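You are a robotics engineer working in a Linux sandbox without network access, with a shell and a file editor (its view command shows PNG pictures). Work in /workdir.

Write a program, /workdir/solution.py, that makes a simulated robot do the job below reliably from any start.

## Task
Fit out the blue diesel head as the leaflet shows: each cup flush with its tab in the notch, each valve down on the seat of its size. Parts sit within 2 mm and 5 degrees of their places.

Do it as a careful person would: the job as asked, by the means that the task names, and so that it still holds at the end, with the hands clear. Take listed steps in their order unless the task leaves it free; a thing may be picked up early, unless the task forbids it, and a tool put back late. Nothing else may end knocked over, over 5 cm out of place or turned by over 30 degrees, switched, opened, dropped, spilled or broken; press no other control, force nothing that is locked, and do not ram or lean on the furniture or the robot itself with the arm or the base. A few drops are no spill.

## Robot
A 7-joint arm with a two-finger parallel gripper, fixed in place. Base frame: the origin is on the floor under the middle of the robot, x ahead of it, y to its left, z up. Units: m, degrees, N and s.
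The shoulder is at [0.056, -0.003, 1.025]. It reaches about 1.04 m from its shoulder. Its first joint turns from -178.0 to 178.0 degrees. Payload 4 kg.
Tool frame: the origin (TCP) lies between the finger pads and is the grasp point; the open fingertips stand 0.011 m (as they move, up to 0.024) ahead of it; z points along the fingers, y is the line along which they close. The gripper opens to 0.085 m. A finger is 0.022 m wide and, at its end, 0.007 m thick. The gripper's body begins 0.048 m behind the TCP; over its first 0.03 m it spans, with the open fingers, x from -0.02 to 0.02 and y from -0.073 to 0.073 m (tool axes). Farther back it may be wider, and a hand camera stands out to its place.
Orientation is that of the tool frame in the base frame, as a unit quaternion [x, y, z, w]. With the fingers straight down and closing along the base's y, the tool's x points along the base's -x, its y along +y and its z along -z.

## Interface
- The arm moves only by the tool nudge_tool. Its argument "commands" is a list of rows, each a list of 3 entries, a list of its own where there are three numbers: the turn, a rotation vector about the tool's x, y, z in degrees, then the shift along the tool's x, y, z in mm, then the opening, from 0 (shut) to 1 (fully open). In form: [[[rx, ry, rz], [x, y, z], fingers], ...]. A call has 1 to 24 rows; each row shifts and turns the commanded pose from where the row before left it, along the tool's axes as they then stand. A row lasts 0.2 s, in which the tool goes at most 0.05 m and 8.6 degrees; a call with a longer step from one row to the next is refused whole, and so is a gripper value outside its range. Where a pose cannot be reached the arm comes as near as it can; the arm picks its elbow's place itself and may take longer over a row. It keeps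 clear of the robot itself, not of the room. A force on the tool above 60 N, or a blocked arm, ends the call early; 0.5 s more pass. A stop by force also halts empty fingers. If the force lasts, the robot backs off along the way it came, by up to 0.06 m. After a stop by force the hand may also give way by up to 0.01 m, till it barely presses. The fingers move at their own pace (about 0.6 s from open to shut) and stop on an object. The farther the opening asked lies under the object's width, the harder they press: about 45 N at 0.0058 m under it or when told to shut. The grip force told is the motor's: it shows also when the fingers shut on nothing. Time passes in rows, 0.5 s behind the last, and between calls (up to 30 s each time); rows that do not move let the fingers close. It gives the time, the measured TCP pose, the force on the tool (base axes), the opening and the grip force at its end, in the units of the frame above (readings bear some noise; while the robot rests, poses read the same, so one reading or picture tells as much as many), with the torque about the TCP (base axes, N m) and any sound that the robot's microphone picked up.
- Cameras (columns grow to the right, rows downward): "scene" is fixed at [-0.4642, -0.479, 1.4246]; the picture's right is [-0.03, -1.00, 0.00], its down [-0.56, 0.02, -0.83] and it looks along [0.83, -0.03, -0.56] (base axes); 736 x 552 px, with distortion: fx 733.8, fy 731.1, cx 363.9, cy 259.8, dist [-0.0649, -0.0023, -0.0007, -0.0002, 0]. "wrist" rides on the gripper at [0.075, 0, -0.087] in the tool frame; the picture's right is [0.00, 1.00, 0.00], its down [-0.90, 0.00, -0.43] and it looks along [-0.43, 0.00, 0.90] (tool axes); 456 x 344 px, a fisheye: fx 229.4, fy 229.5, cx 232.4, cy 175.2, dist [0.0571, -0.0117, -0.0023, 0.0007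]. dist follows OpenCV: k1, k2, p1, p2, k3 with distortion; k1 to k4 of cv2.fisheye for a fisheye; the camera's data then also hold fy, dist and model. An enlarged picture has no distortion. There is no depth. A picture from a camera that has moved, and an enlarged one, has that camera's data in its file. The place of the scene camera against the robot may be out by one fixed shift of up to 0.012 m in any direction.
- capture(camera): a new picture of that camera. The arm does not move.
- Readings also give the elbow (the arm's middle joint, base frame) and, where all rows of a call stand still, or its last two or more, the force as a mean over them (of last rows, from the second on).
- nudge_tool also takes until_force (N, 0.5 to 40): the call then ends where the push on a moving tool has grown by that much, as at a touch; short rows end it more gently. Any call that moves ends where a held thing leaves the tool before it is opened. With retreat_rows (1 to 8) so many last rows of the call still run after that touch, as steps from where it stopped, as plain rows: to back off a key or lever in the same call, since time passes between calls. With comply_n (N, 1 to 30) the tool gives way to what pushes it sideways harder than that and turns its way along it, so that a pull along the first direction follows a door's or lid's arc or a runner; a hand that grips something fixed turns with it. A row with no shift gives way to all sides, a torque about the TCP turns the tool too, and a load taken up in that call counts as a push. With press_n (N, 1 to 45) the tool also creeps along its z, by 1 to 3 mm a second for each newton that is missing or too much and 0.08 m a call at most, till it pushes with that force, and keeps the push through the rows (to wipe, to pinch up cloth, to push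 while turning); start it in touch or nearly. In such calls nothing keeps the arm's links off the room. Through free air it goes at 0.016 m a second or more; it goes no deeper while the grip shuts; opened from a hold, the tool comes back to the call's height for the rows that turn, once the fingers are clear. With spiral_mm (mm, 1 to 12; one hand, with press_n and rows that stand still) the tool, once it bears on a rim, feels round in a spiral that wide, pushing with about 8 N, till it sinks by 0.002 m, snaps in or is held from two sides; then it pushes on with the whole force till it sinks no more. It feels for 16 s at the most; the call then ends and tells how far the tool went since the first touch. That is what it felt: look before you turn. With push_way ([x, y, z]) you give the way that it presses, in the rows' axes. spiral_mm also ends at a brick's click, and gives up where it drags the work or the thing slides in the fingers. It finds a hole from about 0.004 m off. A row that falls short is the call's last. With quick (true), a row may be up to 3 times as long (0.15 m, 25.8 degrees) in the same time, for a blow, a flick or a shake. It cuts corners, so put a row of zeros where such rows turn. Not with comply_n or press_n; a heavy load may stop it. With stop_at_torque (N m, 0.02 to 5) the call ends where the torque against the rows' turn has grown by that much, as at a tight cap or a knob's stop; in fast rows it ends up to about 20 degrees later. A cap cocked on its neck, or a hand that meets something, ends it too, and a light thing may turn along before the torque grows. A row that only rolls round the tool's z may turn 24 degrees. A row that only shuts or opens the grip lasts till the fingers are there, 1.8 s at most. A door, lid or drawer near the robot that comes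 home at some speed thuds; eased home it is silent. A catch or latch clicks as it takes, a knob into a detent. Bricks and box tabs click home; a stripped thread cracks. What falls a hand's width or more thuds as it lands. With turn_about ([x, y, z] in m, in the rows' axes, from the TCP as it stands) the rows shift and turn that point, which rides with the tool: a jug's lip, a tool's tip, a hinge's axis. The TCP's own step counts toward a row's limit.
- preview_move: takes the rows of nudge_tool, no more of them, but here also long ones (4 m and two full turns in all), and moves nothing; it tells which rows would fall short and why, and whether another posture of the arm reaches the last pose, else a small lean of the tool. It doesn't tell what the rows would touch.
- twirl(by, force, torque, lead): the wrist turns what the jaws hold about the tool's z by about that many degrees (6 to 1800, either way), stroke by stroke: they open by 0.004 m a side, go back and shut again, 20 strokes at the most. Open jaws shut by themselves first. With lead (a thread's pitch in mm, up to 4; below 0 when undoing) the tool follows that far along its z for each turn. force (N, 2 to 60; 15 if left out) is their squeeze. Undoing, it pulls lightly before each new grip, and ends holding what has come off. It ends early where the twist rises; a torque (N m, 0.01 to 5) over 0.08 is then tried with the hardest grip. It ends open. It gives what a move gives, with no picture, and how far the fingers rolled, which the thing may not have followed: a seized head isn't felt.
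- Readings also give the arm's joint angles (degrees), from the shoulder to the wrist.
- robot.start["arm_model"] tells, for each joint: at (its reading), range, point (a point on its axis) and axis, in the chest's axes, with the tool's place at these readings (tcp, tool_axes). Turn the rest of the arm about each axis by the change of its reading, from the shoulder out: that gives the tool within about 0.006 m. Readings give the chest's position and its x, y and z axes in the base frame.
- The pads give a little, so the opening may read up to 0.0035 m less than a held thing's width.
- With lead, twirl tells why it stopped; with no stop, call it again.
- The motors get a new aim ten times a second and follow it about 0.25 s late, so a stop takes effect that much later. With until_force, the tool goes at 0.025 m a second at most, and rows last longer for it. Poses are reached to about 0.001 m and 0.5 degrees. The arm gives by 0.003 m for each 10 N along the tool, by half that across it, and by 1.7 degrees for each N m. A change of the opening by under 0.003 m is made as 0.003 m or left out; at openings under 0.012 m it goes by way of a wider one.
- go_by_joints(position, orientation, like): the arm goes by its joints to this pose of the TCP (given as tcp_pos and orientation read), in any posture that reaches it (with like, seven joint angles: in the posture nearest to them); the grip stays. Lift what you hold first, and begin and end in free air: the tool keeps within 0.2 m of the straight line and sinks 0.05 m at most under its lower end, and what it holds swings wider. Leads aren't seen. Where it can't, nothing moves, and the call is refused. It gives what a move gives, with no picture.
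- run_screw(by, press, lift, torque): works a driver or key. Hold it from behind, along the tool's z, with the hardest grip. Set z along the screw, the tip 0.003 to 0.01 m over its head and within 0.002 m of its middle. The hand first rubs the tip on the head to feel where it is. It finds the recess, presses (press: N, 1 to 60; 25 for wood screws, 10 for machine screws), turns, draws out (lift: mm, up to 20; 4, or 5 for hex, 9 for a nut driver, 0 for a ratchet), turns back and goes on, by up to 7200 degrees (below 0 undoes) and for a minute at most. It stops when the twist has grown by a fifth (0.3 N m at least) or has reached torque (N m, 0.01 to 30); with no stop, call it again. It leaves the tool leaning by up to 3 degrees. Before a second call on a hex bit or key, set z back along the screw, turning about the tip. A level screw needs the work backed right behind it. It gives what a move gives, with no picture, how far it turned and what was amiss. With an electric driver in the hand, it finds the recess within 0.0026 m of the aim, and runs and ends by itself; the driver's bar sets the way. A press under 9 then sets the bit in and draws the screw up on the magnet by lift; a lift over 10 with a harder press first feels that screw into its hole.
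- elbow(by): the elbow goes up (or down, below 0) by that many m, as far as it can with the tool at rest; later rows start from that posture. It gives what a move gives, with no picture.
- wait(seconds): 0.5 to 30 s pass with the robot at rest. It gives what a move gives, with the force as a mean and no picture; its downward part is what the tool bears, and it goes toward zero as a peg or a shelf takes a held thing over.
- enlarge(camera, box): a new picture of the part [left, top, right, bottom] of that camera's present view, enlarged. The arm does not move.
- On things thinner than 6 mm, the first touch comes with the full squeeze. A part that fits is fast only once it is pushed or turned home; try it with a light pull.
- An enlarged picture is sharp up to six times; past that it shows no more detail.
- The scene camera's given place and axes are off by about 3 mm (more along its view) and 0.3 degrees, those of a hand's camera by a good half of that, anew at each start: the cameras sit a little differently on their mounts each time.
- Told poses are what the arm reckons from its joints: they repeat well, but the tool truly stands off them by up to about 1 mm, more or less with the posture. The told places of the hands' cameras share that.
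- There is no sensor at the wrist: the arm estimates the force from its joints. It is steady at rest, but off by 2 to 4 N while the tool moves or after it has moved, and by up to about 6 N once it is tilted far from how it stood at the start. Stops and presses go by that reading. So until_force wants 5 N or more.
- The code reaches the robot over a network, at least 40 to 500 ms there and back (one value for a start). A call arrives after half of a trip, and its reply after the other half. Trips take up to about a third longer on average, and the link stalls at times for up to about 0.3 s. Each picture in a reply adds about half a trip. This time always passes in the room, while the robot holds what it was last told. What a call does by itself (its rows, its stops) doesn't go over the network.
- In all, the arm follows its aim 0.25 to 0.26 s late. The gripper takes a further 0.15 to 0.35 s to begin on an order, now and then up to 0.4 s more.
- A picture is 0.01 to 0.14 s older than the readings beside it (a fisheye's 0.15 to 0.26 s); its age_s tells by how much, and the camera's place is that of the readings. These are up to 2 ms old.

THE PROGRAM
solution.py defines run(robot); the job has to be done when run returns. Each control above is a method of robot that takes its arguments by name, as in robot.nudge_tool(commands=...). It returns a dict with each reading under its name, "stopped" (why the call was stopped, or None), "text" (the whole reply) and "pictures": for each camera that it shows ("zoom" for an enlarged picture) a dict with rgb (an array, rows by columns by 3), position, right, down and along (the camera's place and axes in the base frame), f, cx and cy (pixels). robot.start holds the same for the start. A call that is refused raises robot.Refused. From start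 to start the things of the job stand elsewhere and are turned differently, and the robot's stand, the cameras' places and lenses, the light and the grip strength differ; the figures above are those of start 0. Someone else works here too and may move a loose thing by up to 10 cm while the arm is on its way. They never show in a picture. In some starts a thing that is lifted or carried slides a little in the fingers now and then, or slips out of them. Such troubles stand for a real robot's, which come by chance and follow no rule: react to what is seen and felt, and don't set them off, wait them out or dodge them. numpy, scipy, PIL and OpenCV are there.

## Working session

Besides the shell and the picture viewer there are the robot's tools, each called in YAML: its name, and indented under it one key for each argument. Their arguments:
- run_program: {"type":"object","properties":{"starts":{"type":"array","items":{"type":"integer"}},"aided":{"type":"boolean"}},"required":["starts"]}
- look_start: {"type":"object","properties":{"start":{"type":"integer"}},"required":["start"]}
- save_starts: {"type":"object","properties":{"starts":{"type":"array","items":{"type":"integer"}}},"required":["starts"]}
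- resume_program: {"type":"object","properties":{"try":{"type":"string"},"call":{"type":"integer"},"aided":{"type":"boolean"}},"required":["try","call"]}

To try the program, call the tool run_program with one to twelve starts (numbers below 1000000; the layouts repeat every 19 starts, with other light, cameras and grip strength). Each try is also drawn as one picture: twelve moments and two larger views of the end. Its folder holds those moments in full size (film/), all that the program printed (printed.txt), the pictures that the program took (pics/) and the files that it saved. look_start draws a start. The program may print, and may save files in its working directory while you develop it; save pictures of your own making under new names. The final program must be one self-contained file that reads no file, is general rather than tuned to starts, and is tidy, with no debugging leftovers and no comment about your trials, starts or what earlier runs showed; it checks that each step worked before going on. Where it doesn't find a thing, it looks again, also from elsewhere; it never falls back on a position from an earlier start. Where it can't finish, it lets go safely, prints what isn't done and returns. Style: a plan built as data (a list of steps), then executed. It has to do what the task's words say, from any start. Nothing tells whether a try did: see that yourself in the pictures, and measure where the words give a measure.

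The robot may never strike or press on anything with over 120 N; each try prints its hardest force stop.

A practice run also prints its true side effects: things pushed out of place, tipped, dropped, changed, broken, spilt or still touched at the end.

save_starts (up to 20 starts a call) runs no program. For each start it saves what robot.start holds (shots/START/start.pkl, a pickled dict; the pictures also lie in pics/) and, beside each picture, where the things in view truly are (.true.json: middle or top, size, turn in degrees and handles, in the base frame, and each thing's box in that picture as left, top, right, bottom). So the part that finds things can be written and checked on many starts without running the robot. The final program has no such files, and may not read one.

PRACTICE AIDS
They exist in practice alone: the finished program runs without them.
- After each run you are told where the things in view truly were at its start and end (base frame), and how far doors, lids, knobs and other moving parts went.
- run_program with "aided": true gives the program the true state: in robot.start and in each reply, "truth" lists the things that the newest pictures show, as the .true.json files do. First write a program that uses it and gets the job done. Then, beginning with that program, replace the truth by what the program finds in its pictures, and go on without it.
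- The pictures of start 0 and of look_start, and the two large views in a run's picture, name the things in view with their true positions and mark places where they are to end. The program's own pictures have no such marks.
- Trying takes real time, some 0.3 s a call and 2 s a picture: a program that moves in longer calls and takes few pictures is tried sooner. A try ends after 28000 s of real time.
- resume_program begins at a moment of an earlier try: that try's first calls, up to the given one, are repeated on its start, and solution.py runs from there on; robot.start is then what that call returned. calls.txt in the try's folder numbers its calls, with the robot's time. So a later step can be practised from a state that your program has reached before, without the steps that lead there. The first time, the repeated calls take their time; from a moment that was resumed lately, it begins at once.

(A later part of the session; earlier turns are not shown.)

```bash
cd /workdir; cat src/a_model.py src/b_view.py src/c_head.py
```

```text
"""Fit three precombustion cups and six valves into the diesel head.

The head is found in the pictures and the hand camera is calibrated on it.
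Each part is then found, gripped, measured in the fingers against the head,
set in, pressed home and checked. Lengths are in metres, angles in degrees.
"""
import copy
from contextlib import suppress
from dataclasses import dataclass, replace

import cv2
import numpy as np
from scipy import ndimage
from scipy.optimize import least_squares
from scipy.spatial.transform import Rotation

MM = 0.001
UP = np.array([0.0, 0.0, 1.0])

# The head, in its own frame: origin in the middle of the deck, y toward the notches.
DECK_HALF = (135 * MM, 60 * MM)
DECK_OVER_BENCH = 115 * MM
PLATE_RIM, PLATE_HEIGHT = 18 * MM, 14 * MM
BENCH_HEIGHT, BLOCK_HEIGHT = 0.74, 40 * MM
CYLINDERS = (-80 * MM, 0.0, 80 * MM)
POCKET_Y, POCKET_RADIUS = 25 * MM, 14.25 * MM
SEAT_Y, GUIDE_DEPTH = -14 * MM, 18 * MM
DRILLINGS = (
    [(x * MM, y * MM, 5 * MM) for x in (-120, -40, 40, 120) for y in (-46, 42)]
    + [(c + x * MM, 51 * MM, 2.9 * MM) for c in CYLINDERS for x in (-27, 27)]
    + [(c, -49 * MM, 2.9 * MM) for c in CYLINDERS])


@dataclass(frozen=True)
class Kind:
    """A kind of part. Its frame lies in the middle of its top face, z up, a cup's tab along x."""
    name: str
    radius: float
    face: float      # radius of its top face, inside the chamfer
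    length: float
    stands: float    # height of its top over the bench while it waits
    place: tuple     # where it belongs, from the middle line of its cylinder


CUP = Kind("cup", 14 * MM, 13.9 * MM, 18 * MM, 18 * MM, (0.0, POCKET_Y))
LARGE = Kind("large valve", 18 * MM, 17.55 * MM, 98 * MM, 104 * MM, (18.5 * MM, SEAT_Y))
SMALL = Kind("small valve", 14 * MM, 13.68 * MM, 98 * MM, 104 * MM, (-20.5 * MM, SEAT_Y))
KINDS = (CUP, LARGE, SMALL)
STEM_RADIUS, RIM_HEIGHT = 3.5 * MM, 1.6 * MM
TAB_HALF, TAB_END, TAB_HEIGHT, CHAMFER = 2.4 * MM, 18.4 * MM, 3 * MM, 1.1 * MM
SLOT_X, SLOT_RADIUS, SLOT_HALF = -5.2 * MM, 3.25 * MM, 2.95 * MM


# ---------------------------------------------------------------- poses

def pose(position=(0, 0, 0), axes=None):
    out = np.eye(4)
    out[:3, 3] = position
    if axes is not None:
        out[:3, :3] = axes
    return out


def turn(axis, degrees):
    return pose(axes=Rotation.from_euler(axis, degrees, degrees=True).as_matrix())


def level(position, yaw):
    return pose(position) @ turn("z", yaw)


def twist(six):
    """The pose for a shift (m) and a rotation vector (rad)."""
    return pose(six[:3], Rotation.from_rotvec(six[3:]).as_matrix())


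def untwist(frame):
    return np.r_[frame[:3, 3], Rotation.from_matrix(frame[:3, :3]).as_rotvec()]


def inverse(frame):
    return pose(-frame[:3, :3].T @ frame[:3, 3], frame[:3, :3].T)


def carry(frame, points):
    return np.asarray(points, float) @ frame[:3, :3].T + frame[:3, 3]


def lifted(frame, height):
    return pose(UP * height) @ frame


def bearing(vector):
    return np.degrees(np.arctan2(vector[..., 1], vector[..., 0]))


def heading(degrees):
    return np.array([np.cos(np.radians(degrees)), np.sin(np.radians(degrees)), 0.0])


def wrap(degrees):
    return (degrees + 180) % 360 - 180


def tilt_of(frame):
    return np.degrees(np.arccos(np.clip(frame[2, 2], -1, 1)))


def gap_between(one, other):
    """The distance and the angle between two poses."""
    six = untwist(inverse(one) @ other)
    return np.linalg.norm(six[:3]), np.degrees(np.linalg.norm(six[3:]))


def unit(vectors):
    return vectors / (np.linalg.norm(vectors, axis=-1, keepdims=True) + 1e-12)


def span(low, high, step):
    return np.arange(low, high + step / 2, step)


def corners(low, high):
    return np.array([(x, y, z) for x in (low[0], high[0]) for y in (low[1], high[1])
                     for z in (low[2], high[2])], float)


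# ---------------------------------------------------------------- pictures

class View:
    """A picture with its camera. `mount` corrects the camera's told pose."""

    def __init__(self, picture, mount=np.eye(4)):
        self.rgb = np.asarray(picture["rgb"], np.float32)
        u, _, vt = np.linalg.svd(np.array([picture[k] for k in ("right", "down", "along")], float).T)
        self.told = pose(picture["position"], u @ vt)
        self.pose = self.told @ mount
        self.focal = np.array([picture["f"], picture.get("fy", picture["f"])], float)
        self.centre = np.array([picture["cx"], picture["cy"]], float)
        self.lens = picture.get("model")
        self.dist = np.array(picture.get("dist", []), float)
        self.free = np.ones(self.rgb.shape[:2], np.uint8)
        if self.lens == "fisheye":
            lit = cv2.blur(self.rgb.max(axis=2), (5, 5)) > 4
            self.free = cv2.erode(lit.astype(np.uint8), np.ones((5, 5)))
        self.whole = self.free
        self.blurred = {}

    @property
    def eye(self):
        return self.pose[:3, 3]

    def project(self, points):
        local = (np.asarray(points, float) - self.eye) @ self.pose[:3, :3]
        if self.lens == "fisheye":
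            off = np.hypot(local[..., 0], local[..., 1]) + 1e-12
            angle = np.minimum(np.arctan2(off, local[..., 2]), 1.5)
            bent = angle * np.polyval(np.r_[self.dist[3::-1], 1], angle ** 2)
            flat = local[..., :2] * (bent / off)[..., None]
        else:
            flat = local[..., :2] / np.maximum(local[..., 2:], 1e-3)
            if self.dist.any():
                k1, k2, p1, p2, k3 = self.dist
                x, y = flat[..., 0], flat[..., 1]
                r2 = np.minimum(x * x + y * y, 1.0)
                gain = 1 + k1 * r2 + k2 * r2 ** 2 + k3 * r2 ** 3
                flat = np.stack([x * gain + 2 * p1 * x * y + p2 * (r2 + 2 * x * x),
                                 y * gain + p1 * (r2 + 2 * y * y) + 2 * p2 * x * y], -1)
        return flat * self.focal + self.centre

    def sample(self, image, pixels, how=cv2.INTER_LINEAR):
        """The image's values at a two-dimensional array of pixel places."""
        pixels = np.clip(pixels, -1e4, 1e4).astype(np.float32)
        return cv2.remap(image, pixels[..., 0], pixels[..., 1], how)

    def without(self, things):
        """The same view, less what lies behind the hull of each of these sets of points."""
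        view = copy.copy(self)
        view.free = self.free.copy()
        for points in things:
            hull = cv2.convexHull(np.clip(self.project(points), -1e4, 1e4).astype(np.int32))
            cv2.fillConvexPoly(view.free, hull, 0)
        return view

    def layers(self, blur):
        """Brightness and two colour differences in linear light, in which blur leaves edges in place."""
        blur = round(blur, 1)
        if blur not in self.blurred:
            light = ((self.rgb + 4) / 128) ** 2.2
            layers = np.dstack([light.mean(axis=2), 0.7 * (light[..., 0] - light[..., 2]),
                                0.5 * (light[..., 1] - light[..., 0])])
            self.blurred[blur] = cv2.GaussianBlur(layers, (0, 0), blur)
        return self.blurred[blur]

    def pixel_size(self, point):
        return np.linalg.norm(point - self.eye) / self.focal[0]


class Chart:
    """A picture laid onto a level plane: a map of all that lies at one height."""

    def __init__(self, view, middle, half, cell):
        count = int(half / cell)
        steps = np.arange(-count, count + 1) * cell
        x, y = np.meshgrid(steps, steps)
        self.points = np.stack([x, y, 0 * x], -1) + middle
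        pixels = view.project(self.points)
        shrink = cell / view.pixel_size(middle)
        rgb = cv2.GaussianBlur(view.rgb, (0, 0), 0.4 * shrink) if shrink > 1.5 else view.rgb
        self.rgb = view.sample(rgb, pixels)
        self.seen = view.sample(view.free, pixels, cv2.INTER_NEAREST).astype(np.float32)
        self.cell = cell

    def grid(self, half):
        count = int(half / self.cell)
        return np.meshgrid(*[np.arange(-count, count + 1) * self.cell] * 2)

    def match(self, image, pattern, half, yaws, noise, least_seen=0.6):
        """Normalised correlation with a turned pattern: the best score and yaw for each cell."""
        x, y = self.grid(half)
        image = image * self.seen
        best, best_yaw = np.full(image.shape, -1.0), np.zeros(image.shape)

        def spread(layer, kernel):
            return cv2.filter2D(layer, -1, kernel.astype(np.float32), borderType=cv2.BORDER_CONSTANT)

        for yaw in yaws:
            c, s, _ = heading(yaw)
            value, weight = pattern(c * x + s * y, c * y - s * x)
            value = cv2.GaussianBlur(value.astype(np.float32), (0, 0), 0.7)
            weight = weight / weight.sum()
            share = np.maximum(spread(self.seen, weight), 1e-3)
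            mean, own = spread(image, weight) / share, spread(self.seen, weight * value) / share
            spreads = np.maximum(spread(image * image, weight) / share - mean ** 2, 0) + noise ** 2
            own_spread = np.maximum(spread(self.seen, weight * value ** 2) / share - own ** 2, 1e-3)
            score = (spread(image, weight * value) / share - mean * own) / np.sqrt(spreads * own_spread)
            score = np.where(share > least_seen, score * np.sqrt(share), -1)
            best_yaw[score > best] = yaw
            best = np.maximum(best, score)
        return best, best_yaw

    def peaks(self, score, least, apart):
        """Cells where the score peaks, the best first."""
        top = ndimage.maximum_filter(score, 2 * int(apart / self.cell) + 1)
        cells = zip(*np.nonzero((score == top) & (score > least)))
        return sorted(cells, key=lambda cell: -score[cell])


def brightness(rgb):
    return np.log(rgb.mean(axis=-1) + 12)


def warmth(rgb):
    return (rgb[..., 0] + rgb[..., 1] - 2 * rgb[..., 2]) / (rgb.sum(axis=-1) + 30)


# ---------------------------------------------------------------- fitting outlines to edges
# An outline is an array of rows: point (3), direction along the edge (3), and a sign that is
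# 1 where the picture must be brighter to the right of that direction, seen from above,
# -1 where it must be darker and 0 where it may be either.

AXES = ("x", "y", "z", "rx", "ry", "rz")
MM_AND_DEGREES = np.r_[[MM] * 3, [np.radians(1)] * 3]


def arc(x, y, z, radius, count, sign=0, start=0, end=360):
    angle = np.radians(start + (np.arange(count) + 0.5) / count * (end - start))
    c, s, one = np.cos(angle), np.sin(angle), np.ones(count)
    return np.stack([x + radius * c, y + radius * s, z * one, -s, c, 0 * one, sign * one], 1)


def line(start, end, count, sign=0):
    start, end = np.array(start, float), np.array(end, float)
    points = start + ((np.arange(count) + 0.5) / count)[:, None] * (end - start)
    return np.c_[points, np.tile(np.r_[unit(end - start), sign], (count, 1))]


def moved(frame, outline):
    return np.c_[carry(frame, outline[:, :3]), outline[:, 3:6] @ frame[:3, :3].T, outline[:, 6]]


def trace(view, frames, outline):
    """The outline's pixels in one or many frames, with the directions along and across it."""
    spin = np.swapaxes(frames[..., :3, :3], -1, -2)
    points = outline[:, :3] @ spin + frames[..., None, :3, 3]
    pixels = view.project(points)
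    along = unit(view.project(points + 1e-4 * outline[:, 3:6] @ spin) - pixels)
    return pixels, along, np.stack([-along[..., 1], along[..., 0]], -1)


def edge_strength(slope, light, sign):
    """How marked a change of light is to the eye; zero where it runs the wrong way."""
    return 2.6 * np.linalg.norm(slope, axis=-1) / (light + 0.01) ** 0.77 * (slope[..., 0] * sign >= 0)


def edge_scores(view, outline, frames, step):
    """For many frames, about `step` apart: how well the outline lies on edges, from 0 to 1."""
    frames = np.array(frames)
    blur = max(0.7 * step / view.pixel_size(frames[0, :3, 3]), 0.8)
    layers, scores = view.layers(blur), []
    for some in np.array_split(frames, len(frames) // 1000 + 1):
        pixels, along, normal = trace(view, some, outline)
        right, left, ahead, behind = (view.sample(layers, pixels + blur * way)
                                      for way in (normal, -normal, along, -along))
        light = (right[..., 0] + left[..., 0]) / 2
        marked = edge_strength(right - left, light, outline[:, 6]) - edge_strength(ahead - behind, light, 0)
        seen = view.sample(view.free, pixels, cv2.INTER_NEAREST)
        scores.append(np.sum(np.tanh(np.maximum(marked, 0) / 0.6) * seen, axis=1)
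                      / np.maximum(seen.sum(axis=1), 0.7 * len(outline)))
    return np.concatenate(scores)


def find_edges(view, frame, outline, reach):
    """For each point of the outline: its pixel, its normal and the way to the best edge along it."""
    pixels, along, normal = trace(view, frame, outline)
    steps = np.arange(-reach - 1, reach + 1.01, 0.5)
    across = pixels[:, None] + steps[None, :, None] * normal[:, None]
    profile = sum(view.sample(view.layers(0.7), across + side * along[:, None]) for side in (-1.2, 0, 1.2)) / 3
    light = ndimage.uniform_filter1d(profile[..., 0], 25, axis=1)[:, 1:-1]
    strength = edge_strength(profile[:, 2:] - profile[:, :-2], light, outline[:, 6:])
    steps = steps[1:-1]
    rows = np.arange(len(outline))
    best = np.argmax((strength * np.exp(-0.5 * (steps / reach) ** 2))[:, 1:-1], axis=1) + 1
    before, top, after = (strength[rows, best + k] for k in (-1, 0, 1))
    shift = np.clip(0.5 * (before - after) / np.minimum(before - 2 * top + after, -1e-6), -1, 1)
    seen = view.sample(view.free, across, cv2.INTER_NEAREST).all(axis=1)
    return pixels, normal, steps[best] + 0.5 * shift, top, seen


def fit_outline(sights, frame, doubt, reach):
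    """Move a frame till its outlines lie on the edges in one or more pictures.

    `sights` pairs each view with its outline. `doubt` holds how far the frame may be off along and
    about its own axes (mm, degrees), `reach` how far an outline may be off (m). Gives the frame and
    the share of the outlines that fits.
    """
    scale = np.array(doubt, float) * MM_AND_DEGREES + 1e-9
    start, state = frame, np.zeros(6)
    reach = float(np.clip(reach / sights[0][0].pixel_size(frame[:3, 3]), 2, 24))
    for reach in np.r_[np.geomspace(reach, 2, 6), 2, 2]:
        edges = [find_edges(view, frame, outline, reach) for view, outline in sights]
        pixels, normal, offset, strength, seen = (np.concatenate(column) for column in zip(*edges))
        if seen.sum() < 20:
            return frame, 0.0
        trust = seen * np.clip(strength / 0.3, 0, 1) ** 2

        def misses(at):
            trial = start @ twist(at * scale)
            now = np.vstack([view.project(carry(trial, outline[:, :3])) for view, outline in sights])
            return np.sum((now - pixels) * normal, axis=1) - offset

        miss = misses(state)
        slopes = np.stack([(misses(state + 1e-3 * e) - miss) * 1e3 for e in np.eye(6)], 1)
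        step = np.zeros(6)
        for width in np.geomspace(reach, max(0.2 * reach, 0.4), 6):
            weight = trust / (1 + ((miss + slopes @ step) / width) ** 2) ** 2 / max(0.25 * reach, 0.6) ** 2
            step = -np.linalg.solve(slopes.T @ (slopes * weight[:, None]) + np.eye(6),
                                    slopes.T @ (miss * weight) + state)
        state = state + step
        frame = start @ twist(state * scale)
    fits = seen & (np.abs(misses(state)) < 1.2) & (strength > 0.12)
    return frame, fits.sum() / max(seen.sum(), 0.25 * len(seen))


def trial_moves(ranges):
    """All shifts (mm) and turns (degrees) in ranges (low, high, step), named as in AXES."""
    moves = np.stack(np.meshgrid(*[span(*ranges.get(name, (0, 0, 1))) for name in AXES]), -1)
    moves = moves.reshape(-1, 6) * MM_AND_DEGREES
    trials = np.tile(np.eye(4), (len(moves), 1, 1))
    trials[:, :3, 3] = moves[:, :3]
    trials[:, :3, :3] = Rotation.from_rotvec(moves[:, 3:]).as_matrix()
    return trials


def locate(view, outline, frame, ranges, pivot=None):
    """Try a frame at all moves in these ranges, then fit it finely; gives it with its edge score.

    The moves go along and about the axes of `pivot`, or else the frame's own.
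    """
    pivot = frame if pivot is None else pivot
    inner = inverse(pivot) @ frame
    outline, trials = moved(inner, outline), pivot @ trial_moves(ranges)
    steps = [ranges.get(name, (0, 0, 0))[2] for name in AXES]
    best = trials[np.argmax(edge_scores(view, outline, trials, max(*steps[:3], 0.3) * MM))]
    best, _ = fit_outline([(view, outline)], best, steps, 0.3 * MM)
    return best @ inner, edge_scores(view, outline, [best], 0.3 * MM)[0]

# ---------------------------------------------------------------- the head

def deck_pattern(x, y):
    holes = DRILLINGS + [(c, POCKET_Y, POCKET_RADIUS) for c in CYLINDERS] + [
        (c + kind.place[0], SEAT_Y, kind.radius - 4 * MM) for c in CYLINDERS for kind in (LARGE, SMALL)]
    solid = np.ones(x.shape)
    for hole_x, hole_y, radius in holes:
        solid[np.hypot(x - hole_x, y - hole_y) < radius] = 0
    return solid, 1.0 * ((np.abs(x) < DECK_HALF[0] - 5 * MM) & (np.abs(y) < DECK_HALF[1] - 2 * MM))


def deck_outline():
    x, y = DECK_HALF
    parts = [arc(hole_x, hole_y, 0, radius - 0.12 * MM, 12 + int(radius / MM) * 2, 1)
             for hole_x, hole_y, radius in DRILLINGS]
    parts += [arc(c, POCKET_Y, 0, POCKET_RADIUS - 0.1 * MM, 24, 0, 115, 425) for c in CYLINDERS]
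    parts += [line((-0.9 * x, s * y, 0), (0.9 * x, s * y, 0), 30) for s in (-1, 1)]
    parts += [line((s * x, -0.75 * y, 0), (s * x, 0.75 * y, 0), 12) for s in (-1, 1)]
    return np.vstack(parts)


def spot_head(view, middle, half, yaws):
    """The head's rough pose from the pattern of its holes, and the score of that match."""
    chart = Chart(view, middle, half, 2.5 * MM if half > 0.3 else 1.5 * MM)
    score, yaw = chart.match(brightness(chart.rgb), deck_pattern, 0.15, yaws, 0.08)
    cell = np.unravel_index(np.argmax(score), score.shape)
    return level(chart.points[cell], yaw[cell]), score[cell]
```

```bash
cd /workdir; cat src/d_parts.py src/d_room.py
```

```text
# ---------------------------------------------------------------- the parts in pictures

def cup_pattern(x, y):
    brass = (np.hypot(x, y) < CUP.radius) | ((x > 0) & (x < TAB_END) & (np.abs(y) < TAB_HALF))
    slot = np.hypot(x - SLOT_X, np.maximum(np.abs(y) - SLOT_HALF, 0)) < SLOT_RADIUS
    return 1.0 * (brass & ~slot), np.where(np.hypot(x, y) < 11 * MM, 3.0, np.hypot(x, y) < 20 * MM)


def facing(frame, eye):
    """The bearing of the eye in a part's frame."""
    return bearing(carry(inverse(frame), eye))


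def slot_outline():
    near, far = SLOT_X + SLOT_RADIUS, SLOT_X - SLOT_RADIUS
    return np.vstack([arc(SLOT_X, SLOT_HALF, 0, 0.98 * SLOT_RADIUS, 10, 1, 0, 180),
                      arc(SLOT_X, -SLOT_HALF, 0, 0.98 * SLOT_RADIUS, 10, 1, 180, 360),
                      line((near, -SLOT_HALF, 0), (near, SLOT_HALF, 0), 6, 1),
                      line((far, SLOT_HALF, 0), (far, -SLOT_HALF, 0), 6, 1)])


def top_outline(kind, frame, eye):
    """The edges of a part's top as the eye sees them."""
    if kind is CUP:
        return np.vstack([arc(0, 0, 0, CUP.face, 70, 0, 14, 346), slot_outline()]
                         + [line((15 * MM, y, 0), (17.8 * MM, y, 0), 6) for y in (-TAB_HALF, TAB_HALF)])
    front = facing(frame, eye)
    return np.vstack([arc(0, 0, 0, kind.face, 80),
                      arc(0, 0, -RIM_HEIGHT, kind.radius, 20, 0, front - 60, front + 60)])


def foot_outline(kind, frame, eye):
    """The edges of a part's lower end; a valve's, with its groove, is dark against the deck."""
    front, end = facing(frame, eye), -kind.length
    if kind is CUP:
        return arc(0, 0, end + CHAMFER, kind.face, 40, 0, front - 65, front + 65)
    left, right = (heading(front + s * 88) * STEM_RADIUS + UP * end for s in (1, -1))
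    return np.vstack([
        line(left + UP * 8 * MM, left + UP * 22 * MM, 10, 1),
        line(right + UP * 22 * MM, right + UP * 8 * MM, 10, 1),
        arc(0, 0, end + 0.4 * MM, STEM_RADIUS, 20, 1, front - 85, front + 85),
        arc(0, 0, end + 4.5 * MM, STEM_RADIUS, 14, -1, front - 70, front + 70),
        arc(0, 0, end + 5.2 * MM, 2.5 * MM, 10, 1, front - 60, front + 60)])


def hull_of(kind, frame, margin):
    """Points round a part's top and round its lower end."""
    foot = kind.radius if kind is CUP else STEM_RADIUS
    return carry(frame, np.vstack([arc(0, 0, 0, kind.radius + margin, 12)[:, :3],
                                   arc(0, 0, -kind.length, foot + margin, 12)[:, :3]]))


def ring_score(chart, radius):
    """For each cell: how much of a circle round it runs along edges."""
    root = np.sqrt(chart.rgb + 4)
    layers = cv2.GaussianBlur(np.dstack([root.mean(axis=2), root[..., 0] - root[..., 2]]), (0, 0), 0.7)
    down, right = np.gradient(layers, axis=(0, 1))
    norm = cv2.erode(chart.seen, np.ones((3, 3))) / (np.sum(right ** 2 + down ** 2, axis=2) + 0.2 ** 2)
    x, y = chart.grid(radius + 4 * chart.cell)
    ring = np.exp(-0.5 * ((np.hypot(x, y) - radius) / (0.6 * chart.cell)) ** 2)
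    wave = ring / ring.sum() * np.exp(2j * np.arctan2(y, x))
    return (cv2.filter2D(np.sum(right ** 2 - down ** 2, axis=2) * norm, -1, wave.real)
            + cv2.filter2D(np.sum(2 * right * down, axis=2) * norm, -1, wave.imag))


def spot_parts(view, kind, middle, half, least):
    """Likely upright parts with their tops at the height of `middle`, the likeliest first."""
    chart = Chart(view, middle, half + 25 * MM, float(np.clip(view.pixel_size(middle), 0.7 * MM, 1.4 * MM)))
    if kind is CUP:
        brass = np.sqrt(chart.rgb + 4) @ np.array([0.5, 1.0, -1.0], np.float32)
        score, yaw = chart.match(brass, cup_pattern, 20 * MM, np.arange(0, 360, 10), 0.4, 0.8)
        glare = cv2.blur(chart.rgb[..., 0], (5, 5)) > 235
        score[(cv2.blur(warmth(chart.rgb), (9, 9)) < 0.1) & ~glare] = 0
    else:
        score = ring_score(chart, kind.face)
        score[cv2.blur(warmth(chart.rgb), (13, 13)) > 0.22] = 0
        yaw = 0 * score
    return [(level(chart.points[cell], yaw[cell]), score[cell]) for cell in chart.peaks(score, least, 15 * MM)]


# ---------------------------------------------------------------- parts that have fallen

def unhidden(outline, frame, eye):
    """The part of an outline that the cup's own body does not hide."""
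    points = outline[:, None, :3]
    rays = points + unit(carry(inverse(frame), eye) - points) * np.array([1.5, 3, 6, 10, 15, 22])[:, None] * MM
    inside = ((np.hypot(rays[..., 0], rays[..., 1]) < CUP.radius - 0.5 * MM)
              & (np.abs(rays[..., 2] + CUP.length / 2) < CUP.length / 2 - 0.4 * MM))
    return outline[~inside.any(axis=1)]


def body_outline(kind, frame, eye):
    """The edges of a part's round body as the eye sees them, however it lies."""
    front = facing(frame, eye)
    radius, start, count = (CUP.radius, 2 * MM, 8) if kind is CUP else (STEM_RADIUS, 22 * MM, 30)
    sides = [line(side - UP * start, side - UP * (kind.length - 2 * MM), count)
             for side in (heading(front + s * 88) * radius for s in (1, -1))]
    if kind is not CUP:
        return np.vstack(sides + [arc(0, 0, -RIM_HEIGHT / 2, kind.radius, 40), arc(0, 0, -kind.length, radius, 8)])
    rims = [arc(0, 0, z, CUP.face, 36) for z in (0, CHAMFER - CUP.length)]
    if carry(inverse(frame), eye)[2] < -CUP.length:
        rims.append(arc(0, 0, -CUP.length, CUP.face - CHAMFER, 24))
    aslant = abs(unit(eye - frame[:3, 3]) @ frame[:3, 2]) < 0.95
    return unhidden(np.vstack(rims + sides * int(aslant)), frame, eye)


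def tab_outline(frame, eye):
    """The edges of a cup's tab and slot that the eye can see."""
    sides, ends = (-TAB_HALF, TAB_HALF), (0, -TAB_HEIGHT)
    edges = [line((14.5 * MM, y, z), (TAB_END, y, z), 4) for y in sides for z in ends]
    edges += [line((TAB_END, -TAB_HALF, z), (TAB_END, TAB_HALF, z), 4) for z in ends]
    edges += [line((TAB_END, y, 0), (TAB_END, y, -TAB_HEIGHT), 4) for y in sides]
    return unhidden(np.vstack(edges + [slot_outline()[::2]]), frame, eye)


def tab_evidence(view, frame):
    """How much speaks for a cup's tab and slot being where this frame has them."""
    outline = tab_outline(frame, view.eye)
    if not len(outline):
        return 0.0
    pixels = view.project(carry(frame, outline[None, :, :3]))
    shown = view.sample(view.free, pixels, cv2.INTER_NEAREST).sum()
    return edge_scores(view, outline, [frame], 0.6 * MM)[0] * max(shown, 0.7 * len(outline)) - 0.3 * shown


def centred(kind):
    """A part's frame as seen from its middle."""
    return pose(UP * kind.length / 2)


def middle_of(kind, frame):
    return carry(frame, -UP * kind.length / 2)


def lying(kind):
    """The pose of a part on its side, x up, with its middle over the origin."""
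    thin = kind.radius if kind is CUP else STEM_RADIUS
    slope = np.degrees(np.arctan2(kind.radius - thin, kind.length))
    return pose(UP * (kind.radius + thin) / 2) @ turn("y", slope - 90) @ centred(kind)


def as_seen(kind, view, frame):
    """A part's pose, shifted to suit one picture: each has its own share of the arm's errors."""
    return fit_outline([(view, body_outline(kind, frame, view.eye))], frame, (1, 1, 1, 0, 0, 0), 1.2 * MM)[0]


def fit_body(kind, views, guesses, shifts):
    """Of these guesses, each tried at these shifts, the pose that suits all views best, with its score."""
    def scores(view, frame, trials, step):
        return edge_scores(view, body_outline(kind, frame, view.eye), trials, step)

    trials = [trial_moves(shifts) @ guess for guess in guesses]
    rough = [sum(scores(view, guess, some, 1.6 * MM) for view in views) for guess, some in zip(guesses, trials)]
    found = []
    for best in np.argsort([-some.max() for some in rough])[:3]:
        frame = trials[best][np.argmax(rough[best])]
        for reach in (2.5 * MM, 1.2 * MM):
            sights = [(view, body_outline(kind, frame, view.eye)) for view in views]
            frame, _ = fit_outline(sights, frame, (2, 2, 2, 6, 6, 0), reach)
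        found.append((frame, np.median([scores(view, frame, [as_seen(kind, view, frame)], 0.6 * MM) for view in views])))
    return max(found, key=lambda pair: pair[1])


def fit_fallen_cup(views, middle, floor):
    """The pose of a cup near that point, however it lies on a floor at that height, with its score."""
    def body_at(tilts, height, rises):
        ways = [level(np.r_[middle[:2], floor + height], yaw) @ turn("y", tilt) @ centred(CUP) for tilt in tilts
                for yaw in np.linspace(0, 360, int(30 * np.sin(np.radians(tilt))) + 1, endpoint=False)]
        return fit_body(CUP, views, ways, dict(x=(-10, 10, 2), y=(-10, 10, 2), z=rises))

    body, score = max(body_at([0], CUP.length / 2, (-1, 1, 2)), body_at([90], CUP.radius, (-1, 1, 2)),
                      key=lambda pair: pair[1])
    if score < 0.7:
        body, score = max((body, score), body_at(span(0, 90, 15), CUP.radius, (-3, 12, 3)), key=lambda pair: pair[1])
    trials = []
    for end in (body, body @ pose(-UP * CUP.length) @ turn("x", 180)):
        seen = [as_seen(CUP, view, end) for view in views]
        for roll in (turn("z", angle) for angle in range(0, 360, 3)):
            evidence = sum(tab_evidence(view, frame @ roll) for view, frame in zip(views, seen))
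            sunk = carry(end @ roll, (TAB_END, 0, 0))[2] < floor - 3 * MM
            trials.append((evidence - 100 * sunk, end @ roll))
    log("evidence", [round(float(max(t[0] for t in part))) for part in (trials[:120], trials[120:])])
    return max(trials, key=lambda pair: pair[0])[1], score


# ---------------------------------------------------------------- the bench round the head

def over_deck(head, points, margin=0.0):
    return np.all(np.abs(carry(inverse(head), points)[..., :2]) < np.array(DECK_HALF) + margin, axis=-1)


def disc(radius, cell):
    steps = np.arange(-int(radius / cell), int(radius / cell) + 1) * cell
    return (np.hypot(*np.meshgrid(steps, steps)) <= radius + 1e-6).astype(np.uint8)


class Room:
    """What several pictures show round the head: upright parts, bare bench and other things."""

    CELL, HALF = 2.5 * MM, 0.45

    def __init__(self, head, views, kinds):
        self.head, self.views = head, views
        self.middle = carry(head, (-0.08, 0.05, -DECK_OVER_BENCH))
        self.bench = self.middle[2]
        self.casting = carry(head, corners(np.r_[-np.array(DECK_HALF), -DECK_OVER_BENCH], np.r_[DECK_HALF, 0]))
        charts = self.charts(0.0, [self.casting])
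        self.points = charts[0].points
        self.local = carry(inverse(head), self.points)
        before = (np.abs(self.local[..., 0]) < 0.25) & (np.abs(self.local[..., 1] - 0.15) < 0.06)
        self.blue = np.percentile(np.concatenate([warmth(c.rgb)[before & (c.seen > 0)] for c in charts]), 40)
        self.bare, _, self.top = self.footprints(charts)
        self.upright = {kind: self.spot_upright(kind) if kind in kinds else [] for kind in KINDS}

    def charts(self, height, hidden):
        return [Chart(view.without(hidden), self.middle + UP * height, self.HALF, self.CELL) for view in self.views]

    def cells(self, points):
        """Row and column of the map for each point."""
        cell = np.rint((points[..., :2] - self.points[0, 0, :2]) / self.CELL).astype(int)
        return tuple(np.clip(cell[..., k], 0, len(self.points) - 1) for k in (1, 0))

    def distances(self, point):
        return np.linalg.norm(self.points[..., :2] - point[:2], axis=-1)

    def footprints(self, charts):
        """Where some picture shows the bench itself, where all show something on it, and its extent."""
        bare = np.any([(c.seen > 0) & (warmth(c.rgb) < self.blue + 0.085) for c in charts], axis=0)
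        labels, _ = ndimage.label(ndimage.binary_opening(bare, iterations=2))
        widest = labels == np.argmax(np.bincount(labels.ravel())[1:]) + 1
        top = cv2.fillConvexPoly(np.zeros(bare.shape, np.uint8), cv2.convexHull(np.argwhere(widest)[:, ::-1].copy()), 1)
        seen = np.any([c.seen > 0 for c in charts], axis=0)
        return bare & (top > 0), ndimage.binary_opening(seen & ~bare & (top > 0)), top > 0

    # parts

    def spot_upright(self, kind):
        """The parts of a kind that stand on the bench or in their block, the surest first."""
        sighted = []
        for view in self.views:
            sighted += spot_parts(view, kind, np.r_[view.eye[:2], self.bench + kind.stands], 0.22,
                                  0.86 if kind is CUP else 0.62)
        found = []
        for frame, score in sorted(sighted, key=lambda pair: -pair[1]):
            top = frame[:3, 3]
            if (not self.bare[self.cells(top)] and not over_deck(self.head, top, 10 * MM)
                    and carry(inverse(self.head), top)[1] > -0.1
                    and all(np.linalg.norm(top - other[:3, 3]) > 24 * MM for other in found)):
                found.append(frame)
                log("upright", kind.name, desc(frame), score)
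        return found

    def spot_fallen_cups(self, seated):
        """The middles of things of a cup's size that are not known cups, the likeliest first."""
        known = [hull_of(CUP, frame, 3 * MM) for frame in self.upright[CUP] + seated]
        x, y = np.meshgrid(*[span(-30 * MM, 30 * MM, self.CELL)] * 2)
        inner, ring = np.hypot(x, y) < 10 * MM, np.abs(np.hypot(x, y) - 25 * MM) < 4 * MM
        found = []
        for height, hidden, tint in ((0, [self.casting], 0.05), (DECK_OVER_BENCH, [], 0.18)):
            charts = self.charts(height + 11 * MM, known + hidden)
            seen = np.array([chart.seen > 0 for chart in charts])
            warm = np.clip((warmth(np.array([chart.rgb for chart in charts])) - self.blue - tint) / 0.12, 0, 1)
            warm = ndimage.gaussian_filter(np.where(seen.any(axis=0), np.where(seen, warm, 1).min(axis=0), 0.6), 1)
            score = cv2.filter2D(warm, -1, inner / inner.sum() - ring / ring.sum())
            score *= self.top & seen.any(axis=0) & (self.local[..., 1] > -0.15)
            score *= over_deck(self.head, self.points) == (height > 0)
            found += [(score[cell] - 0.8 * np.linalg.norm(self.local[cell][:2]), charts[0].points[cell])
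                      for cell in charts[0].peaks(score, 0.4, 20 * MM)]
        found.sort(key=lambda pair: -pair[0])
        log("brass", [(round(float(s), 2), (p * 1000).round().astype(int).tolist()) for s, p in found])
        return [point for _, point in found]

    def spot_fallen_valves(self, kind):
        """Rough poses of valves that lie on the bench, the likeliest first."""
        rest = lying(kind)

        def pattern(x, y):
            top = x - rest[0, 3]
            half = np.maximum(STEM_RADIUS, kind.radius - 1.5 * np.maximum(top - 3 * MM, 0))
            off = np.maximum(np.abs(y) - half, np.maximum(-top - 2 * MM, top - kind.length))
            return 1.0 * (off < 0), 1.0 * (off < 8 * MM)

        found = []
        for chart in self.charts(kind.radius / 2, [self.casting]):
            other = np.clip((warmth(chart.rgb) - self.blue) / 0.12, 0, 1)
            score, yaw = chart.match(other, pattern, 65 * MM, np.arange(0, 360, 5), 0.1, 0.8)
            score[(self.local[..., 1] < -0.1) | self.bare & (score < 0.7)] = 0
            found += [(score[cell], level(self.points[cell], yaw[cell]) @ rest) for cell in chart.peaks(score, 0.55, 40 * MM)]
        log("lying", [(round(float(s), 2), desc(f)) for s, f in found])
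        return [frame for _, frame in sorted(found, key=lambda pair: -pair[0])]


class Space:
    """How high the hand has to stay everywhere to take one part, and where it could leave it."""

    MARGINS = (2.5 * MM, 5 * MM, 7.5 * MM, 12.5 * MM)

    def __init__(self, room, kind, part):
        self.room, self.kind = room, kind
        middle = middle_of(kind, part)
        others = [(other, frame) for other in KINDS for frame in room.upright[other]
                  if np.linalg.norm(middle_of(other, frame) - middle) > 18 * MM]
        known = [(kind, part)] + [pair for pair in others if pair[0] is CUP]
        _, taken, _ = room.footprints(room.charts(0.0, [room.casting] + [hull_of(*pair, 5 * MM) for pair in known]))
        heights = taken * (LARGE.stands + 3 * MM)
        for frame in room.upright[LARGE] + room.upright[SMALL]:
            heights[taken & (room.distances(frame[:3, 3]) < 70 * MM)] = BLOCK_HEIGHT + 5 * MM
        heights[taken & over_deck(room.head, room.points, PLATE_RIM + 6 * MM)] = PLATE_HEIGHT
        heights[over_deck(room.head, room.points, PLATE_RIM)] = PLATE_HEIGHT
        for other, frame in others:
            near = room.distances(frame[:3, 3]) < other.radius + 1 * MM
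            heights[near] = np.maximum(heights[near], other.stands + 2 * MM)
        leaflet = np.clip(2.5 * (-0.09 - room.local[..., 1]), 0, 0.3)
        heights = np.maximum(heights, leaflet)
        heights[over_deck(room.head, room.points, 2 * MM)] = DECK_OVER_BENCH
        self.ceilings = [room.bench + cv2.dilate(heights, disc(margin, room.CELL)) for margin in self.MARGINS]
        clear = (room.bare | (room.distances(middle) < kind.length / 2 + 15 * MM)) & (heights == 0)
        self.open = ndimage.distance_transform_edt(clear) * room.CELL

    def crowding(self, points):
        """For each set of points: within how many of the MARGINS it comes to something."""
        cells = self.room.cells(points)
        return sum(np.any(points[..., 2] < ceiling[cells] + 1 * MM, axis=-1).astype(int) for ceiling in self.ceilings)

    def free_spots(self, shoulder):
        """A few places with room all round, near the robot and away from the bench's edge."""
        room, need = self.room, self.kind.length / 2 + 20 * MM
        merit = np.minimum(self.open, need + 50 * MM) - 0.15 * room.distances(shoulder)
        merit[(self.open < need) | (ndimage.distance_transform_edt(room.top) * room.CELL < 70 * MM)] = -np.inf
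        spots = []
        while len(spots) < 5 and np.isfinite(merit.max()):
            spots.append(room.points[np.unravel_index(np.argmax(merit), merit.shape)])
            merit[room.distances(spots[-1]) < 45 * MM] = -np.inf
        return spots
```

```bash
cd /workdir; cat src/e_hand.py src/e_plan.py src/z_dev.py
```

```text
# ---------------------------------------------------------------- the hand

FULL_OPENING = 85 * MM
FINGERTIP = 24 * MM
FLIP = turn("x", 180)
WRIST_TURN = 160    # the hand may turn this far either way from having its camera face outward


class Trouble(Exception):
    """Something did not work out; another try may."""


class Missing(Exception):
    """Something that the job needs cannot be had."""


def stance(position, yaw, lean=0.0):
    """A tool pose: fingers down, the camera toward `yaw`, the fingers leaning away from it."""
    return level(position, yaw) @ FLIP @ turn("y", -lean)


def yaw_of(tool):
    return bearing(tool[..., :3, 1]) + 90


def lean_of(tool):
    """How far the fingers are from pointing straight down."""
    return np.degrees(np.arccos(np.clip(-tool[..., 2, 2], -1, 1)))


def hand_blocks(width):
    """The hand as blocks of points in the tool frame: fingers, links, body, camera and wrist."""
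    gap = width / 2 / MM
    spans = [((-11, s * gap, -14), (11, s * (gap + 8), 24)) for s in (-1, 1)]
    spans += [((-14, s * gap, -26), (14, s * (gap + 33), -9)) for s in (-1, 1)]
    spans += [((-20, -70, -85), (20, 70, -26)), ((-36, -36, -150), (36, 36, -80)),
              ((-53, -16, -125), (-30, 16, -82)), ((62, -15, -120), (100, 15, -79)),
              ((38, -47, -170), (80, 47, -120)), ((-44, -44, -330), (44, 44, -150))]
    blocks = []
    for low, high in spans:
        axes = [np.linspace(a, b, int(abs(b - a) / (18 - high[2] / 8)) + 2) for a, b in zip(low, high)]
        blocks.append(np.stack(np.meshgrid(*axes), -1).reshape(-1, 3) * MM)
    return blocks


class Hand:
    """The arm with its gripper and cameras, moved by poses in the base frame."""

    def __init__(self, robot):
        self.robot = robot
        self.mount = np.eye(4)
        self.opening = 1.0
        self.note(robot.start)
        model, chest = robot.start["arm_model"], np.array(robot.start["chest position"])
        joints = np.array(model["point"]) + chest
        self.shoulder = np.r_[joints[0, :2], joints[1, 2]]
        self.upper_arm = np.linalg.norm(joints[3] - joints[1])
        self.forearm = np.linalg.norm(joints[5] - joints[3])
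        self.wrist = np.linalg.norm(np.array(model["tcp"]) + chest - joints[5])
        self.lens = robot.start["pictures"]["wrist"]
        self.camera = inverse(self.pose) @ View(self.lens).told

    def note(self, reply):
        self.reply = reply
        self.pose = pose(reply["tcp_pos"], Rotation.from_quat(reply["orientation"]).as_matrix())
        self.width = reply["width"]
        return reply

    # reach

    def outward(self, point):
        return bearing(point - self.shoulder)

    def wrist_at(self, tool):
        """Where the wrist is for this tool pose, from the shoulder."""
        return tool[..., :3, 3] - self.wrist * tool[..., :3, 2] - self.shoulder

    def swing(self, tool):
        return wrap(yaw_of(tool) - bearing(self.wrist_at(tool)))

    def slack(self, tool):
        """How much farther out the wrist could go at this height."""
        x, y, z = self.wrist_at(tool).T
        return np.sqrt(np.maximum((self.upper_arm + self.forearm - 8 * MM) ** 2 - z ** 2, 0)) - np.hypot(x, y)

    def leeway(self, tools):
        """How many degrees these poses are from the arm's limits, with its elbow up and its wrist bent down."""
        wrist = self.wrist_at(tools)
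        far = np.linalg.norm(wrist, axis=1, keepdims=True)
        bend = (self.forearm ** 2 + far ** 2 - self.upper_arm ** 2) / (2 * self.forearm * far)
        rise = np.arcsin(wrist[:, 2:] / far) - np.arccos(np.clip(bend, -1, 1))
        out = unit(wrist * (1, 1, 0))
        forearm = np.cos(rise) * out + np.sin(rise) * UP
        hinge = np.cross(forearm, tools[:, :3, 2])

        def angle(one, other):
            return np.degrees(np.arccos(np.clip(np.sum(one * other, axis=1), -1, 1)))

        return np.min([np.minimum(self.slack(tools), far[:, 0] - 0.28) / (1.5 * MM),
                       83 - angle(hinge, np.cross(UP, out)),
                       110 - angle(forearm, tools[:, :3, 2]),
                       WRIST_TURN - angle(unit(hinge), -tools[:, :3, 1]),
                       WRIST_TURN - np.abs(self.swing(tools))], axis=0)

    def drawn_in(self, tool):
        """The pose, brought in toward the shoulder as far as the arm's length asks."""
        for _ in range(3):
            tool = pose(heading(self.outward(tool[:3, 3])) * min(self.slack(tool), 0)) @ tool
        return tool

    # motion

    def send(self, rows, **options):
        """Run rows of (turn, shift); tells whether they all ran."""
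        rows = [[[float(v) for v in spin], [float(v) for v in shift], self.opening] for spin, shift in rows]
        for first in range(0, len(rows), 24):
            if self.note(self.robot.nudge_tool(commands=rows[first:first + 24], **options))["stopped"]:
                return False
        return True

    def rest(self, count=1, **options):
        return self.send([(np.zeros(3), np.zeros(3))] * count, **options)

    def path(self, start, goal, step):
        """Poses along a straight line, turning the way round that the wrist allows."""
        swing = self.swing(goal) - self.swing(start)
        spin = swing + wrap(yaw_of(goal) - yaw_of(start) - swing)
        rest = untwist(inverse(start) @ turn("z", -spin) @ goal)[3:]
        way = goal[:3, 3] - start[:3, 3]
        count = int(max(np.linalg.norm(way) / step, (abs(spin) + np.degrees(np.linalg.norm(rest))) / 7)) + 1
        return [pose(start[:3, 3] + share * way,
                     (turn("z", share * spin) @ start @ twist(np.r_[0, 0, 0, share * rest]))[:3, :3])
                for share in np.arange(1, count + 1) / count]

    def follow(self, poses, **options):
        steps = [untwist(inverse(a) @ b) for a, b in zip([self.pose] + poses, poses + poses[-1:])]
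        return self.send([(np.degrees(step[3:]), step[:3] / MM) for step in steps], **options)

    def move(self, goal, step=25 * MM, **options):
        return self.follow(self.path(self.pose, goal, step), **options)

    def shift(self, way, step, **options):
        return self.move(pose(way) @ self.pose, step, **options)

    def spin(self, point, angle):
        """Turn about the upright through a point of the tool frame."""
        pivot = carry(self.pose, point)
        return self.move(level(pivot, angle) @ pose(-pivot) @ self.pose, 1 * MM)

    def travel(self, goal, height):
        """Rise to that height, cross over and come down to the goal; a leaning hand crosses upright."""
        ends = [self.drawn_in(lifted(end, max(height - end[2, 3], 0))) for end in (self.pose, goal)]
        tops = [self.drawn_in(stance(end[:3, 3], yaw_of(end))) if lean_of(end) > 33 else end for end in ends]
        stops = [self.pose, ends[0], *tops, ends[1], goal]
        poses = []
        for leg, (start, end) in enumerate(zip(stops, stops[1:])):
            if leg in (0, 4) and not np.allclose(start, end, atol=1e-4):
                poses += self.path(start, end, 20 * MM)
            elif leg == 2 or not np.allclose(start, end, atol=1e-4):
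                poses += [self.drawn_in(p) for p in self.path(start, end, 28 * MM)]
        if not self.follow(poses):
            raise Trouble("the arm was stopped on its way: " + self.reply["stopped"])
        if gap_between(self.pose, goal)[0] > 10 * MM or gap_between(self.pose, goal)[1] > 5:
            raise Trouble("the arm fell short of its goal")

    def settle(self, goal, point, within):
        """Creep till a point of the tool frame stands over its goal; the joints move in small jerks."""
        for _ in range(4):
            miss = carry(goal, point) - carry(self.pose, point)
            skew = np.degrees(np.linalg.norm(untwist(inverse(self.pose) @ goal)[3:]))
            if np.hypot(*miss[:2]) < within and abs(miss[2]) < 1.2 * MM and skew < 0.45:
                return
            if skew < 0.35:
                self.shift(0.7 * miss, 4 * MM)
            else:
                self.move(goal, 4 * MM)

    def set_jaws(self, width):
        self.opening = float(np.clip(width / FULL_OPENING, 0, 1))
        self.rest()

    # sight

    def masked(self, picture):
        view = View(picture, self.mount)
        self.pose = view.told @ inverse(self.camera)
        return view.without([carry(self.pose, block) for block in hand_blocks(self.width)[:5]])

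    def glance(self):
        """The hand camera's whole picture."""
        return self.masked(self.robot.capture(camera="wrist")["pictures"]["wrist"])

    def study(self, points):
        """An enlarged picture of these points from the hand camera."""
        view = View(self.lens)
        view.pose = self.pose @ self.camera @ self.mount
        pixels, size = view.project(points), np.array(view.free.shape[::-1])
        low, high = np.clip(pixels.min(axis=0), 0, size), np.clip(pixels.max(axis=0), 0, size)
        half = np.clip((high - low) / 2, 30, size / 2)
        middle = np.clip((low + high) / 2, half, size - half)
        box = [int(v) for v in np.r_[middle - half, middle + half]]
        return self.masked(self.robot.enlarge(camera="wrist", box=box)["pictures"]["zoom"])

    def lookout(self, point, height, swing=-145, lean=15, slant=(0.3, 0.0)):
        """A pose at that height from which the camera looks down on the point, past the fingers.

        `slant` sets the camera off from over the point: ahead and aside, for each unit of its height.
        """
        tool = stance((0, 0, height), self.outward(point) + swing, lean)
        eye = carry(tool, self.camera[:3, 3])
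        over = carry(level(point, yaw_of(tool)), np.r_[slant, 0] * (eye[2] - point[2]))
        return self.drawn_in(pose((over - eye) * (1, 1, 0)) @ tool)

# ---------------------------------------------------------------- ways to hold a part and to turn it over

@dataclass(frozen=True)
class Grip:
    tool: np.ndarray    # the tool's pose in the part's frame
    width: float        # the part's width between the pads
    cost: float
    final: bool = False  # whether the part can be set into the head with it

    @property
    def opening(self):
        return self.width + 12 * MM


@dataclass(frozen=True)
class Move:
    """Take the part so, and bring it to that cylinder or else to rest on the bench in that pose."""
    part: np.ndarray
    grip: Grip
    cost: float
    cylinder: int = None
    rest: np.ndarray = None


def from_above(angle, lean, depth, ahead=0.0):
    """A tool pose that has the middle of the part's top that deep between the pads (mm)."""
    return stance((0, 0, 0), angle, lean) @ pose((-ahead * MM, 0, -depth * MM))


def nested(angle, lean):
    """A leaning tool pose whose fingertips clear the bench both with the cup standing and lying."""
    cos, sin, _ = heading(abs(lean))
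    tip = -UP * (15 - 11 * sin) - np.sign(lean) * heading(angle) * (11 - 11 * cos)
    return stance(tip * MM, angle, lean) @ pose((0, 0, -FINGERTIP))


def cup_grips():
    """Grips beside the tab for setting a cup in, and others for tipping it over and rolling it."""
    across, beside_tab = 2 * CUP.radius, np.r_[-36:37:6, 144:217:6]
    steep = (35, 45, 55, -35, -45, -55)
    bottom, middle = pose(-UP * CUP.length) @ turn("x", 180), inverse(centred(CUP))
    grips = [Grip(from_above(angle, lean, 14 + 0.1 * abs(lean)), across, 0.03 * abs(wrap(angle - 10)), True)
             for angle in beside_tab for lean in span(-32, 32, 8)]
    grips += [Grip(nested(angle, lean), across, 0) for angle in beside_tab for lean in steep]
    grips += [Grip(bottom @ nested(angle, lean), across, 0) for angle in (0, 180) for lean in steep]
    grips += [Grip(middle @ turn("z", angle) @ turn("x", 90) @ level(UP * (3 * MM - FINGERTIP), flip), CUP.length, 0)
              for angle in range(0, 360, 10) for flip in (0, 180)]
    return grips


def loose_grips(part):
    """Grips from all round on a cup that lies in this pose, good enough to fetch it."""
    axis, middle, grips = part[:3, 2], middle_of(CUP, part), []

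    def extent(way):
        along = min(abs(axis @ way), 1)
        return 2 * CUP.radius * np.sqrt(1 - along ** 2) + CUP.length * along, min(along, np.sqrt(1 - along ** 2))

    for yaw in bearing(axis) + np.arange(0, 360, 15):
        for lean in span(-45, 45, 15):
            tool, (cos, sin, _) = stance(middle, yaw, lean), heading(abs(lean))
            past_middle = (extent(UP)[0] / 2 - 4 * MM - 11 * MM * sin) / cos
            width, askew = extent(tool[:3, 1])
            on_tab = abs(part[:3, 0] @ tool[:3, 1]) > 0.6
            grips.append(Grip(inverse(part) @ tool @ pose(UP * (past_middle - FINGERTIP)),
                              width + 4 * MM * on_tab, 5 + 60 * askew + 15 * on_tab))
    return grips


def valve_grips(kind):
    across = 2 * kind.radius
    grips = [Grip(from_above(0, lean, 5), across, 0, True) for lean in (20, 26)]
    grips += [Grip(from_above(0, lean, 11), across, 10, True) for lean in (20, 26)]
    grips += [Grip(from_above(0, lean, 17 - (across - 28 * MM) / 2 / MM, -3), across, 20, True) for lean in (28, 36)]
    for along in (-14, 4, 22):
        for lean in (0, 15, -15, 30, -30):
            tip = np.array([along, 0, 2.5 + 11 * heading(abs(lean))[1]]) * MM
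            grips += [Grip(inverse(lying(kind)) @ stance(tip, yaw, lean) @ pose(-UP * FINGERTIP), 2 * STEM_RADIUS,
                           0.5 * (along + 14)) for yaw in (0, 180)]
    return grips


GRIPS = {CUP: cup_grips(), LARGE: valve_grips(LARGE), SMALL: valve_grips(SMALL)}
CROWDING_COST = np.array([0, 5, 25, 60, np.inf])
REGRIP_COST = 80


def efforts(hand, space, frames, grips):
    """How awkward each grip is on a part in each of these poses; infinite where it cannot be had."""
    tools = np.array(frames)[:, None] @ np.array([grip.tool for grip in grips])
    costs = np.full(tools.shape[:2], np.inf)
    able = (lean_of(tools) < 63) & (np.abs(tools[..., 2, 1]) < 0.35)
    leeway = np.full(costs.shape, -1.0)
    leeway[able] = np.minimum(hand.leeway(tools[able]), hand.leeway(lifted(tools[able], 45 * MM)))
    able = leeway >= 0
    for column, grip in enumerate(grips):
        some = tools[able[:, column], column]
        if len(some):
            points = np.vstack(hand_blocks(grip.opening)) @ np.swapaxes(some[:, :3, :3], 1, 2) + some[:, None, :3, 3]
            costs[able[:, column], column] = (CROWDING_COST[space.crowding(points)] + 0.1 * lean_of(some)
                                              + 40 * np.abs(some[:, 2, 1]) + 0.03 * np.abs(hand.swing(some) + 125))
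    return costs + 2 * np.maximum(10 - leeway, 0)


def resting_poses(hand, space, kind):
    """Poses in which a part can be left on a free spot of the bench."""
    ways = [lying(kind)]
    if kind is CUP:
        ways += [pose(UP * CUP.length), turn("x", 180)] + [lying(CUP) @ turn("z", roll) for roll in (60, -60, 110, -110)]
    return [level(spot, yaw) @ way for spot in space.free_spots(hand.shoulder)
            for yaw in range(0, 360, 30) for way in ways]


def plan_move(hand, space, kind, part, places, failed):
    """The first move of the easiest way to one of these places, regripping on the bench if need be.

    Tool poses like those that have `failed` count as harder. The cost is infinite where there is no way.
    """
    grips, cylinders = GRIPS[kind] + (loose_grips(part) if kind is CUP else []), list(places)
    own = np.array([grip.cost for grip in grips])
    alike = [part] if kind is CUP else [part @ turn("z", angle) for angle in range(0, 360, 15)]
    taking = efforts(hand, space, alike, grips) + own
    for tool in failed:
        apart = inverse(tool) @ np.array(alike)[:, None] @ np.array([grip.tool for grip in grips])
        taking += 30 * ((np.linalg.norm(apart[..., :3, 3], axis=-1) < 10 * MM) & (apart[..., 0, 0] > 0.95))
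    placing = np.tile([0 if grip.final else np.inf for grip in grips], (len(places), 1))
    if kind is CUP:
        placing = placing + efforts(hand, space, [lifted(places[c], 14 * MM) for c in cylinders], grips)
    onward = direct = placing.min(axis=0)
    rests = resting_poses(hand, space, kind) if np.min(taking + direct) > REGRIP_COST else []
    if rests:
        resting = efforts(hand, space, rests, grips)
        for _ in range(6):
            leaving = resting + np.min(resting + own + onward, axis=1, keepdims=True) + REGRIP_COST
            onward = np.minimum(direct, leaving.min(axis=0))
    row, column = np.unravel_index(np.argmin(taking + onward), taking.shape)
    cost = taking[row, column] + onward[column]
    log("plan", desc(part), "cost", cost, taking[row, column], "grip", column, "lean", lean_of(alike[row] @ grips[column].tool), "swing", hand.swing(alike[row] @ grips[column].tool), len(rests))
    if direct[column] <= onward[column]:
        return Move(alike[row], grips[column], cost, cylinder=cylinders[np.argmin(placing[:, column])])
    return Move(alike[row], grips[column], cost, rest=rests[np.argmin(leaving[:, column])])

# ---- development hooks
import pickle as _pk, os as _os
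np.set_printoptions(precision=2, suppress=True, linewidth=200)
_S = dict(n=0, t=0.0, k=0, pic=None)
def desc(T): return '%s yaw %.2f tilt %.2f' % (np.round(T[:3, 3] * 1000, 2), bearing(T[:3, 0]), tilt_of(T))
_LOG = open('log.txt', 'w')
def log(*a): print('[%d %.0fs]' % (_S['n'], _S['t']), *[('%.3f' % x if isinstance(x, (float, np.floating)) else x) for x in a], file=_LOG, flush=True)
def truth(hand, frame=None):
    t = [x for x in (_S.get('truth') or []) if 'block' not in x['name'] and 'leaflet' not in x['name']]
    if not t: return ''
    x = min(t, key=lambda x: np.linalg.norm(np.r_[x['centre'][:2], x['foot_top_z'][1]] - (carry(hand.pose, (0, 0, 0.015)) if frame is None else frame[:3, 3])))
    return 'TRUE %s yaw %s tilt %s top %s' % (x['centre'], x['yaw'], x['tilt'], x['foot_top_z'][1])
class _Rec:
    def __init__(s, r): s._r = r; s.start = r.start; s.Refused = r.Refused; s.f = open('calls.pkl', 'wb'); s.keep('start', {}, r.start)
    def keep(s, name, kw, rep):
        d = {k: v for k, v in rep.items() if k != 'pictures'}
        d['pictures'] = {c: dict(p, rgb=cv2.imencode('.png', np.asarray(p['rgb']))[1]) for c, p in (rep.get('pictures') or {}).items()}
        _pk.dump((_S['n'], name, kw, d), s.f); s.f.flush()
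    def __getattr__(s, name):
        fn = getattr(s._r, name)
        def call(**kw):
            rep = fn(**kw); _S['n'] += 1; _S['t'] = rep.get('time_s', _S['t']); s.keep(name, kw, rep); _S['truth'] = rep.get('truth')
            t = rep.get('text', '')
            extra = [l for l in t.split('\n') if l.startswith(('out of reach', 'sound', 'heard')) or 'sound' in l or 'left the' in l or 'leaves' in l]
            if extra: log('NOTE', name, extra)
            return rep
        return call
_run = run
def run(robot): _run(_Rec(robot))
```

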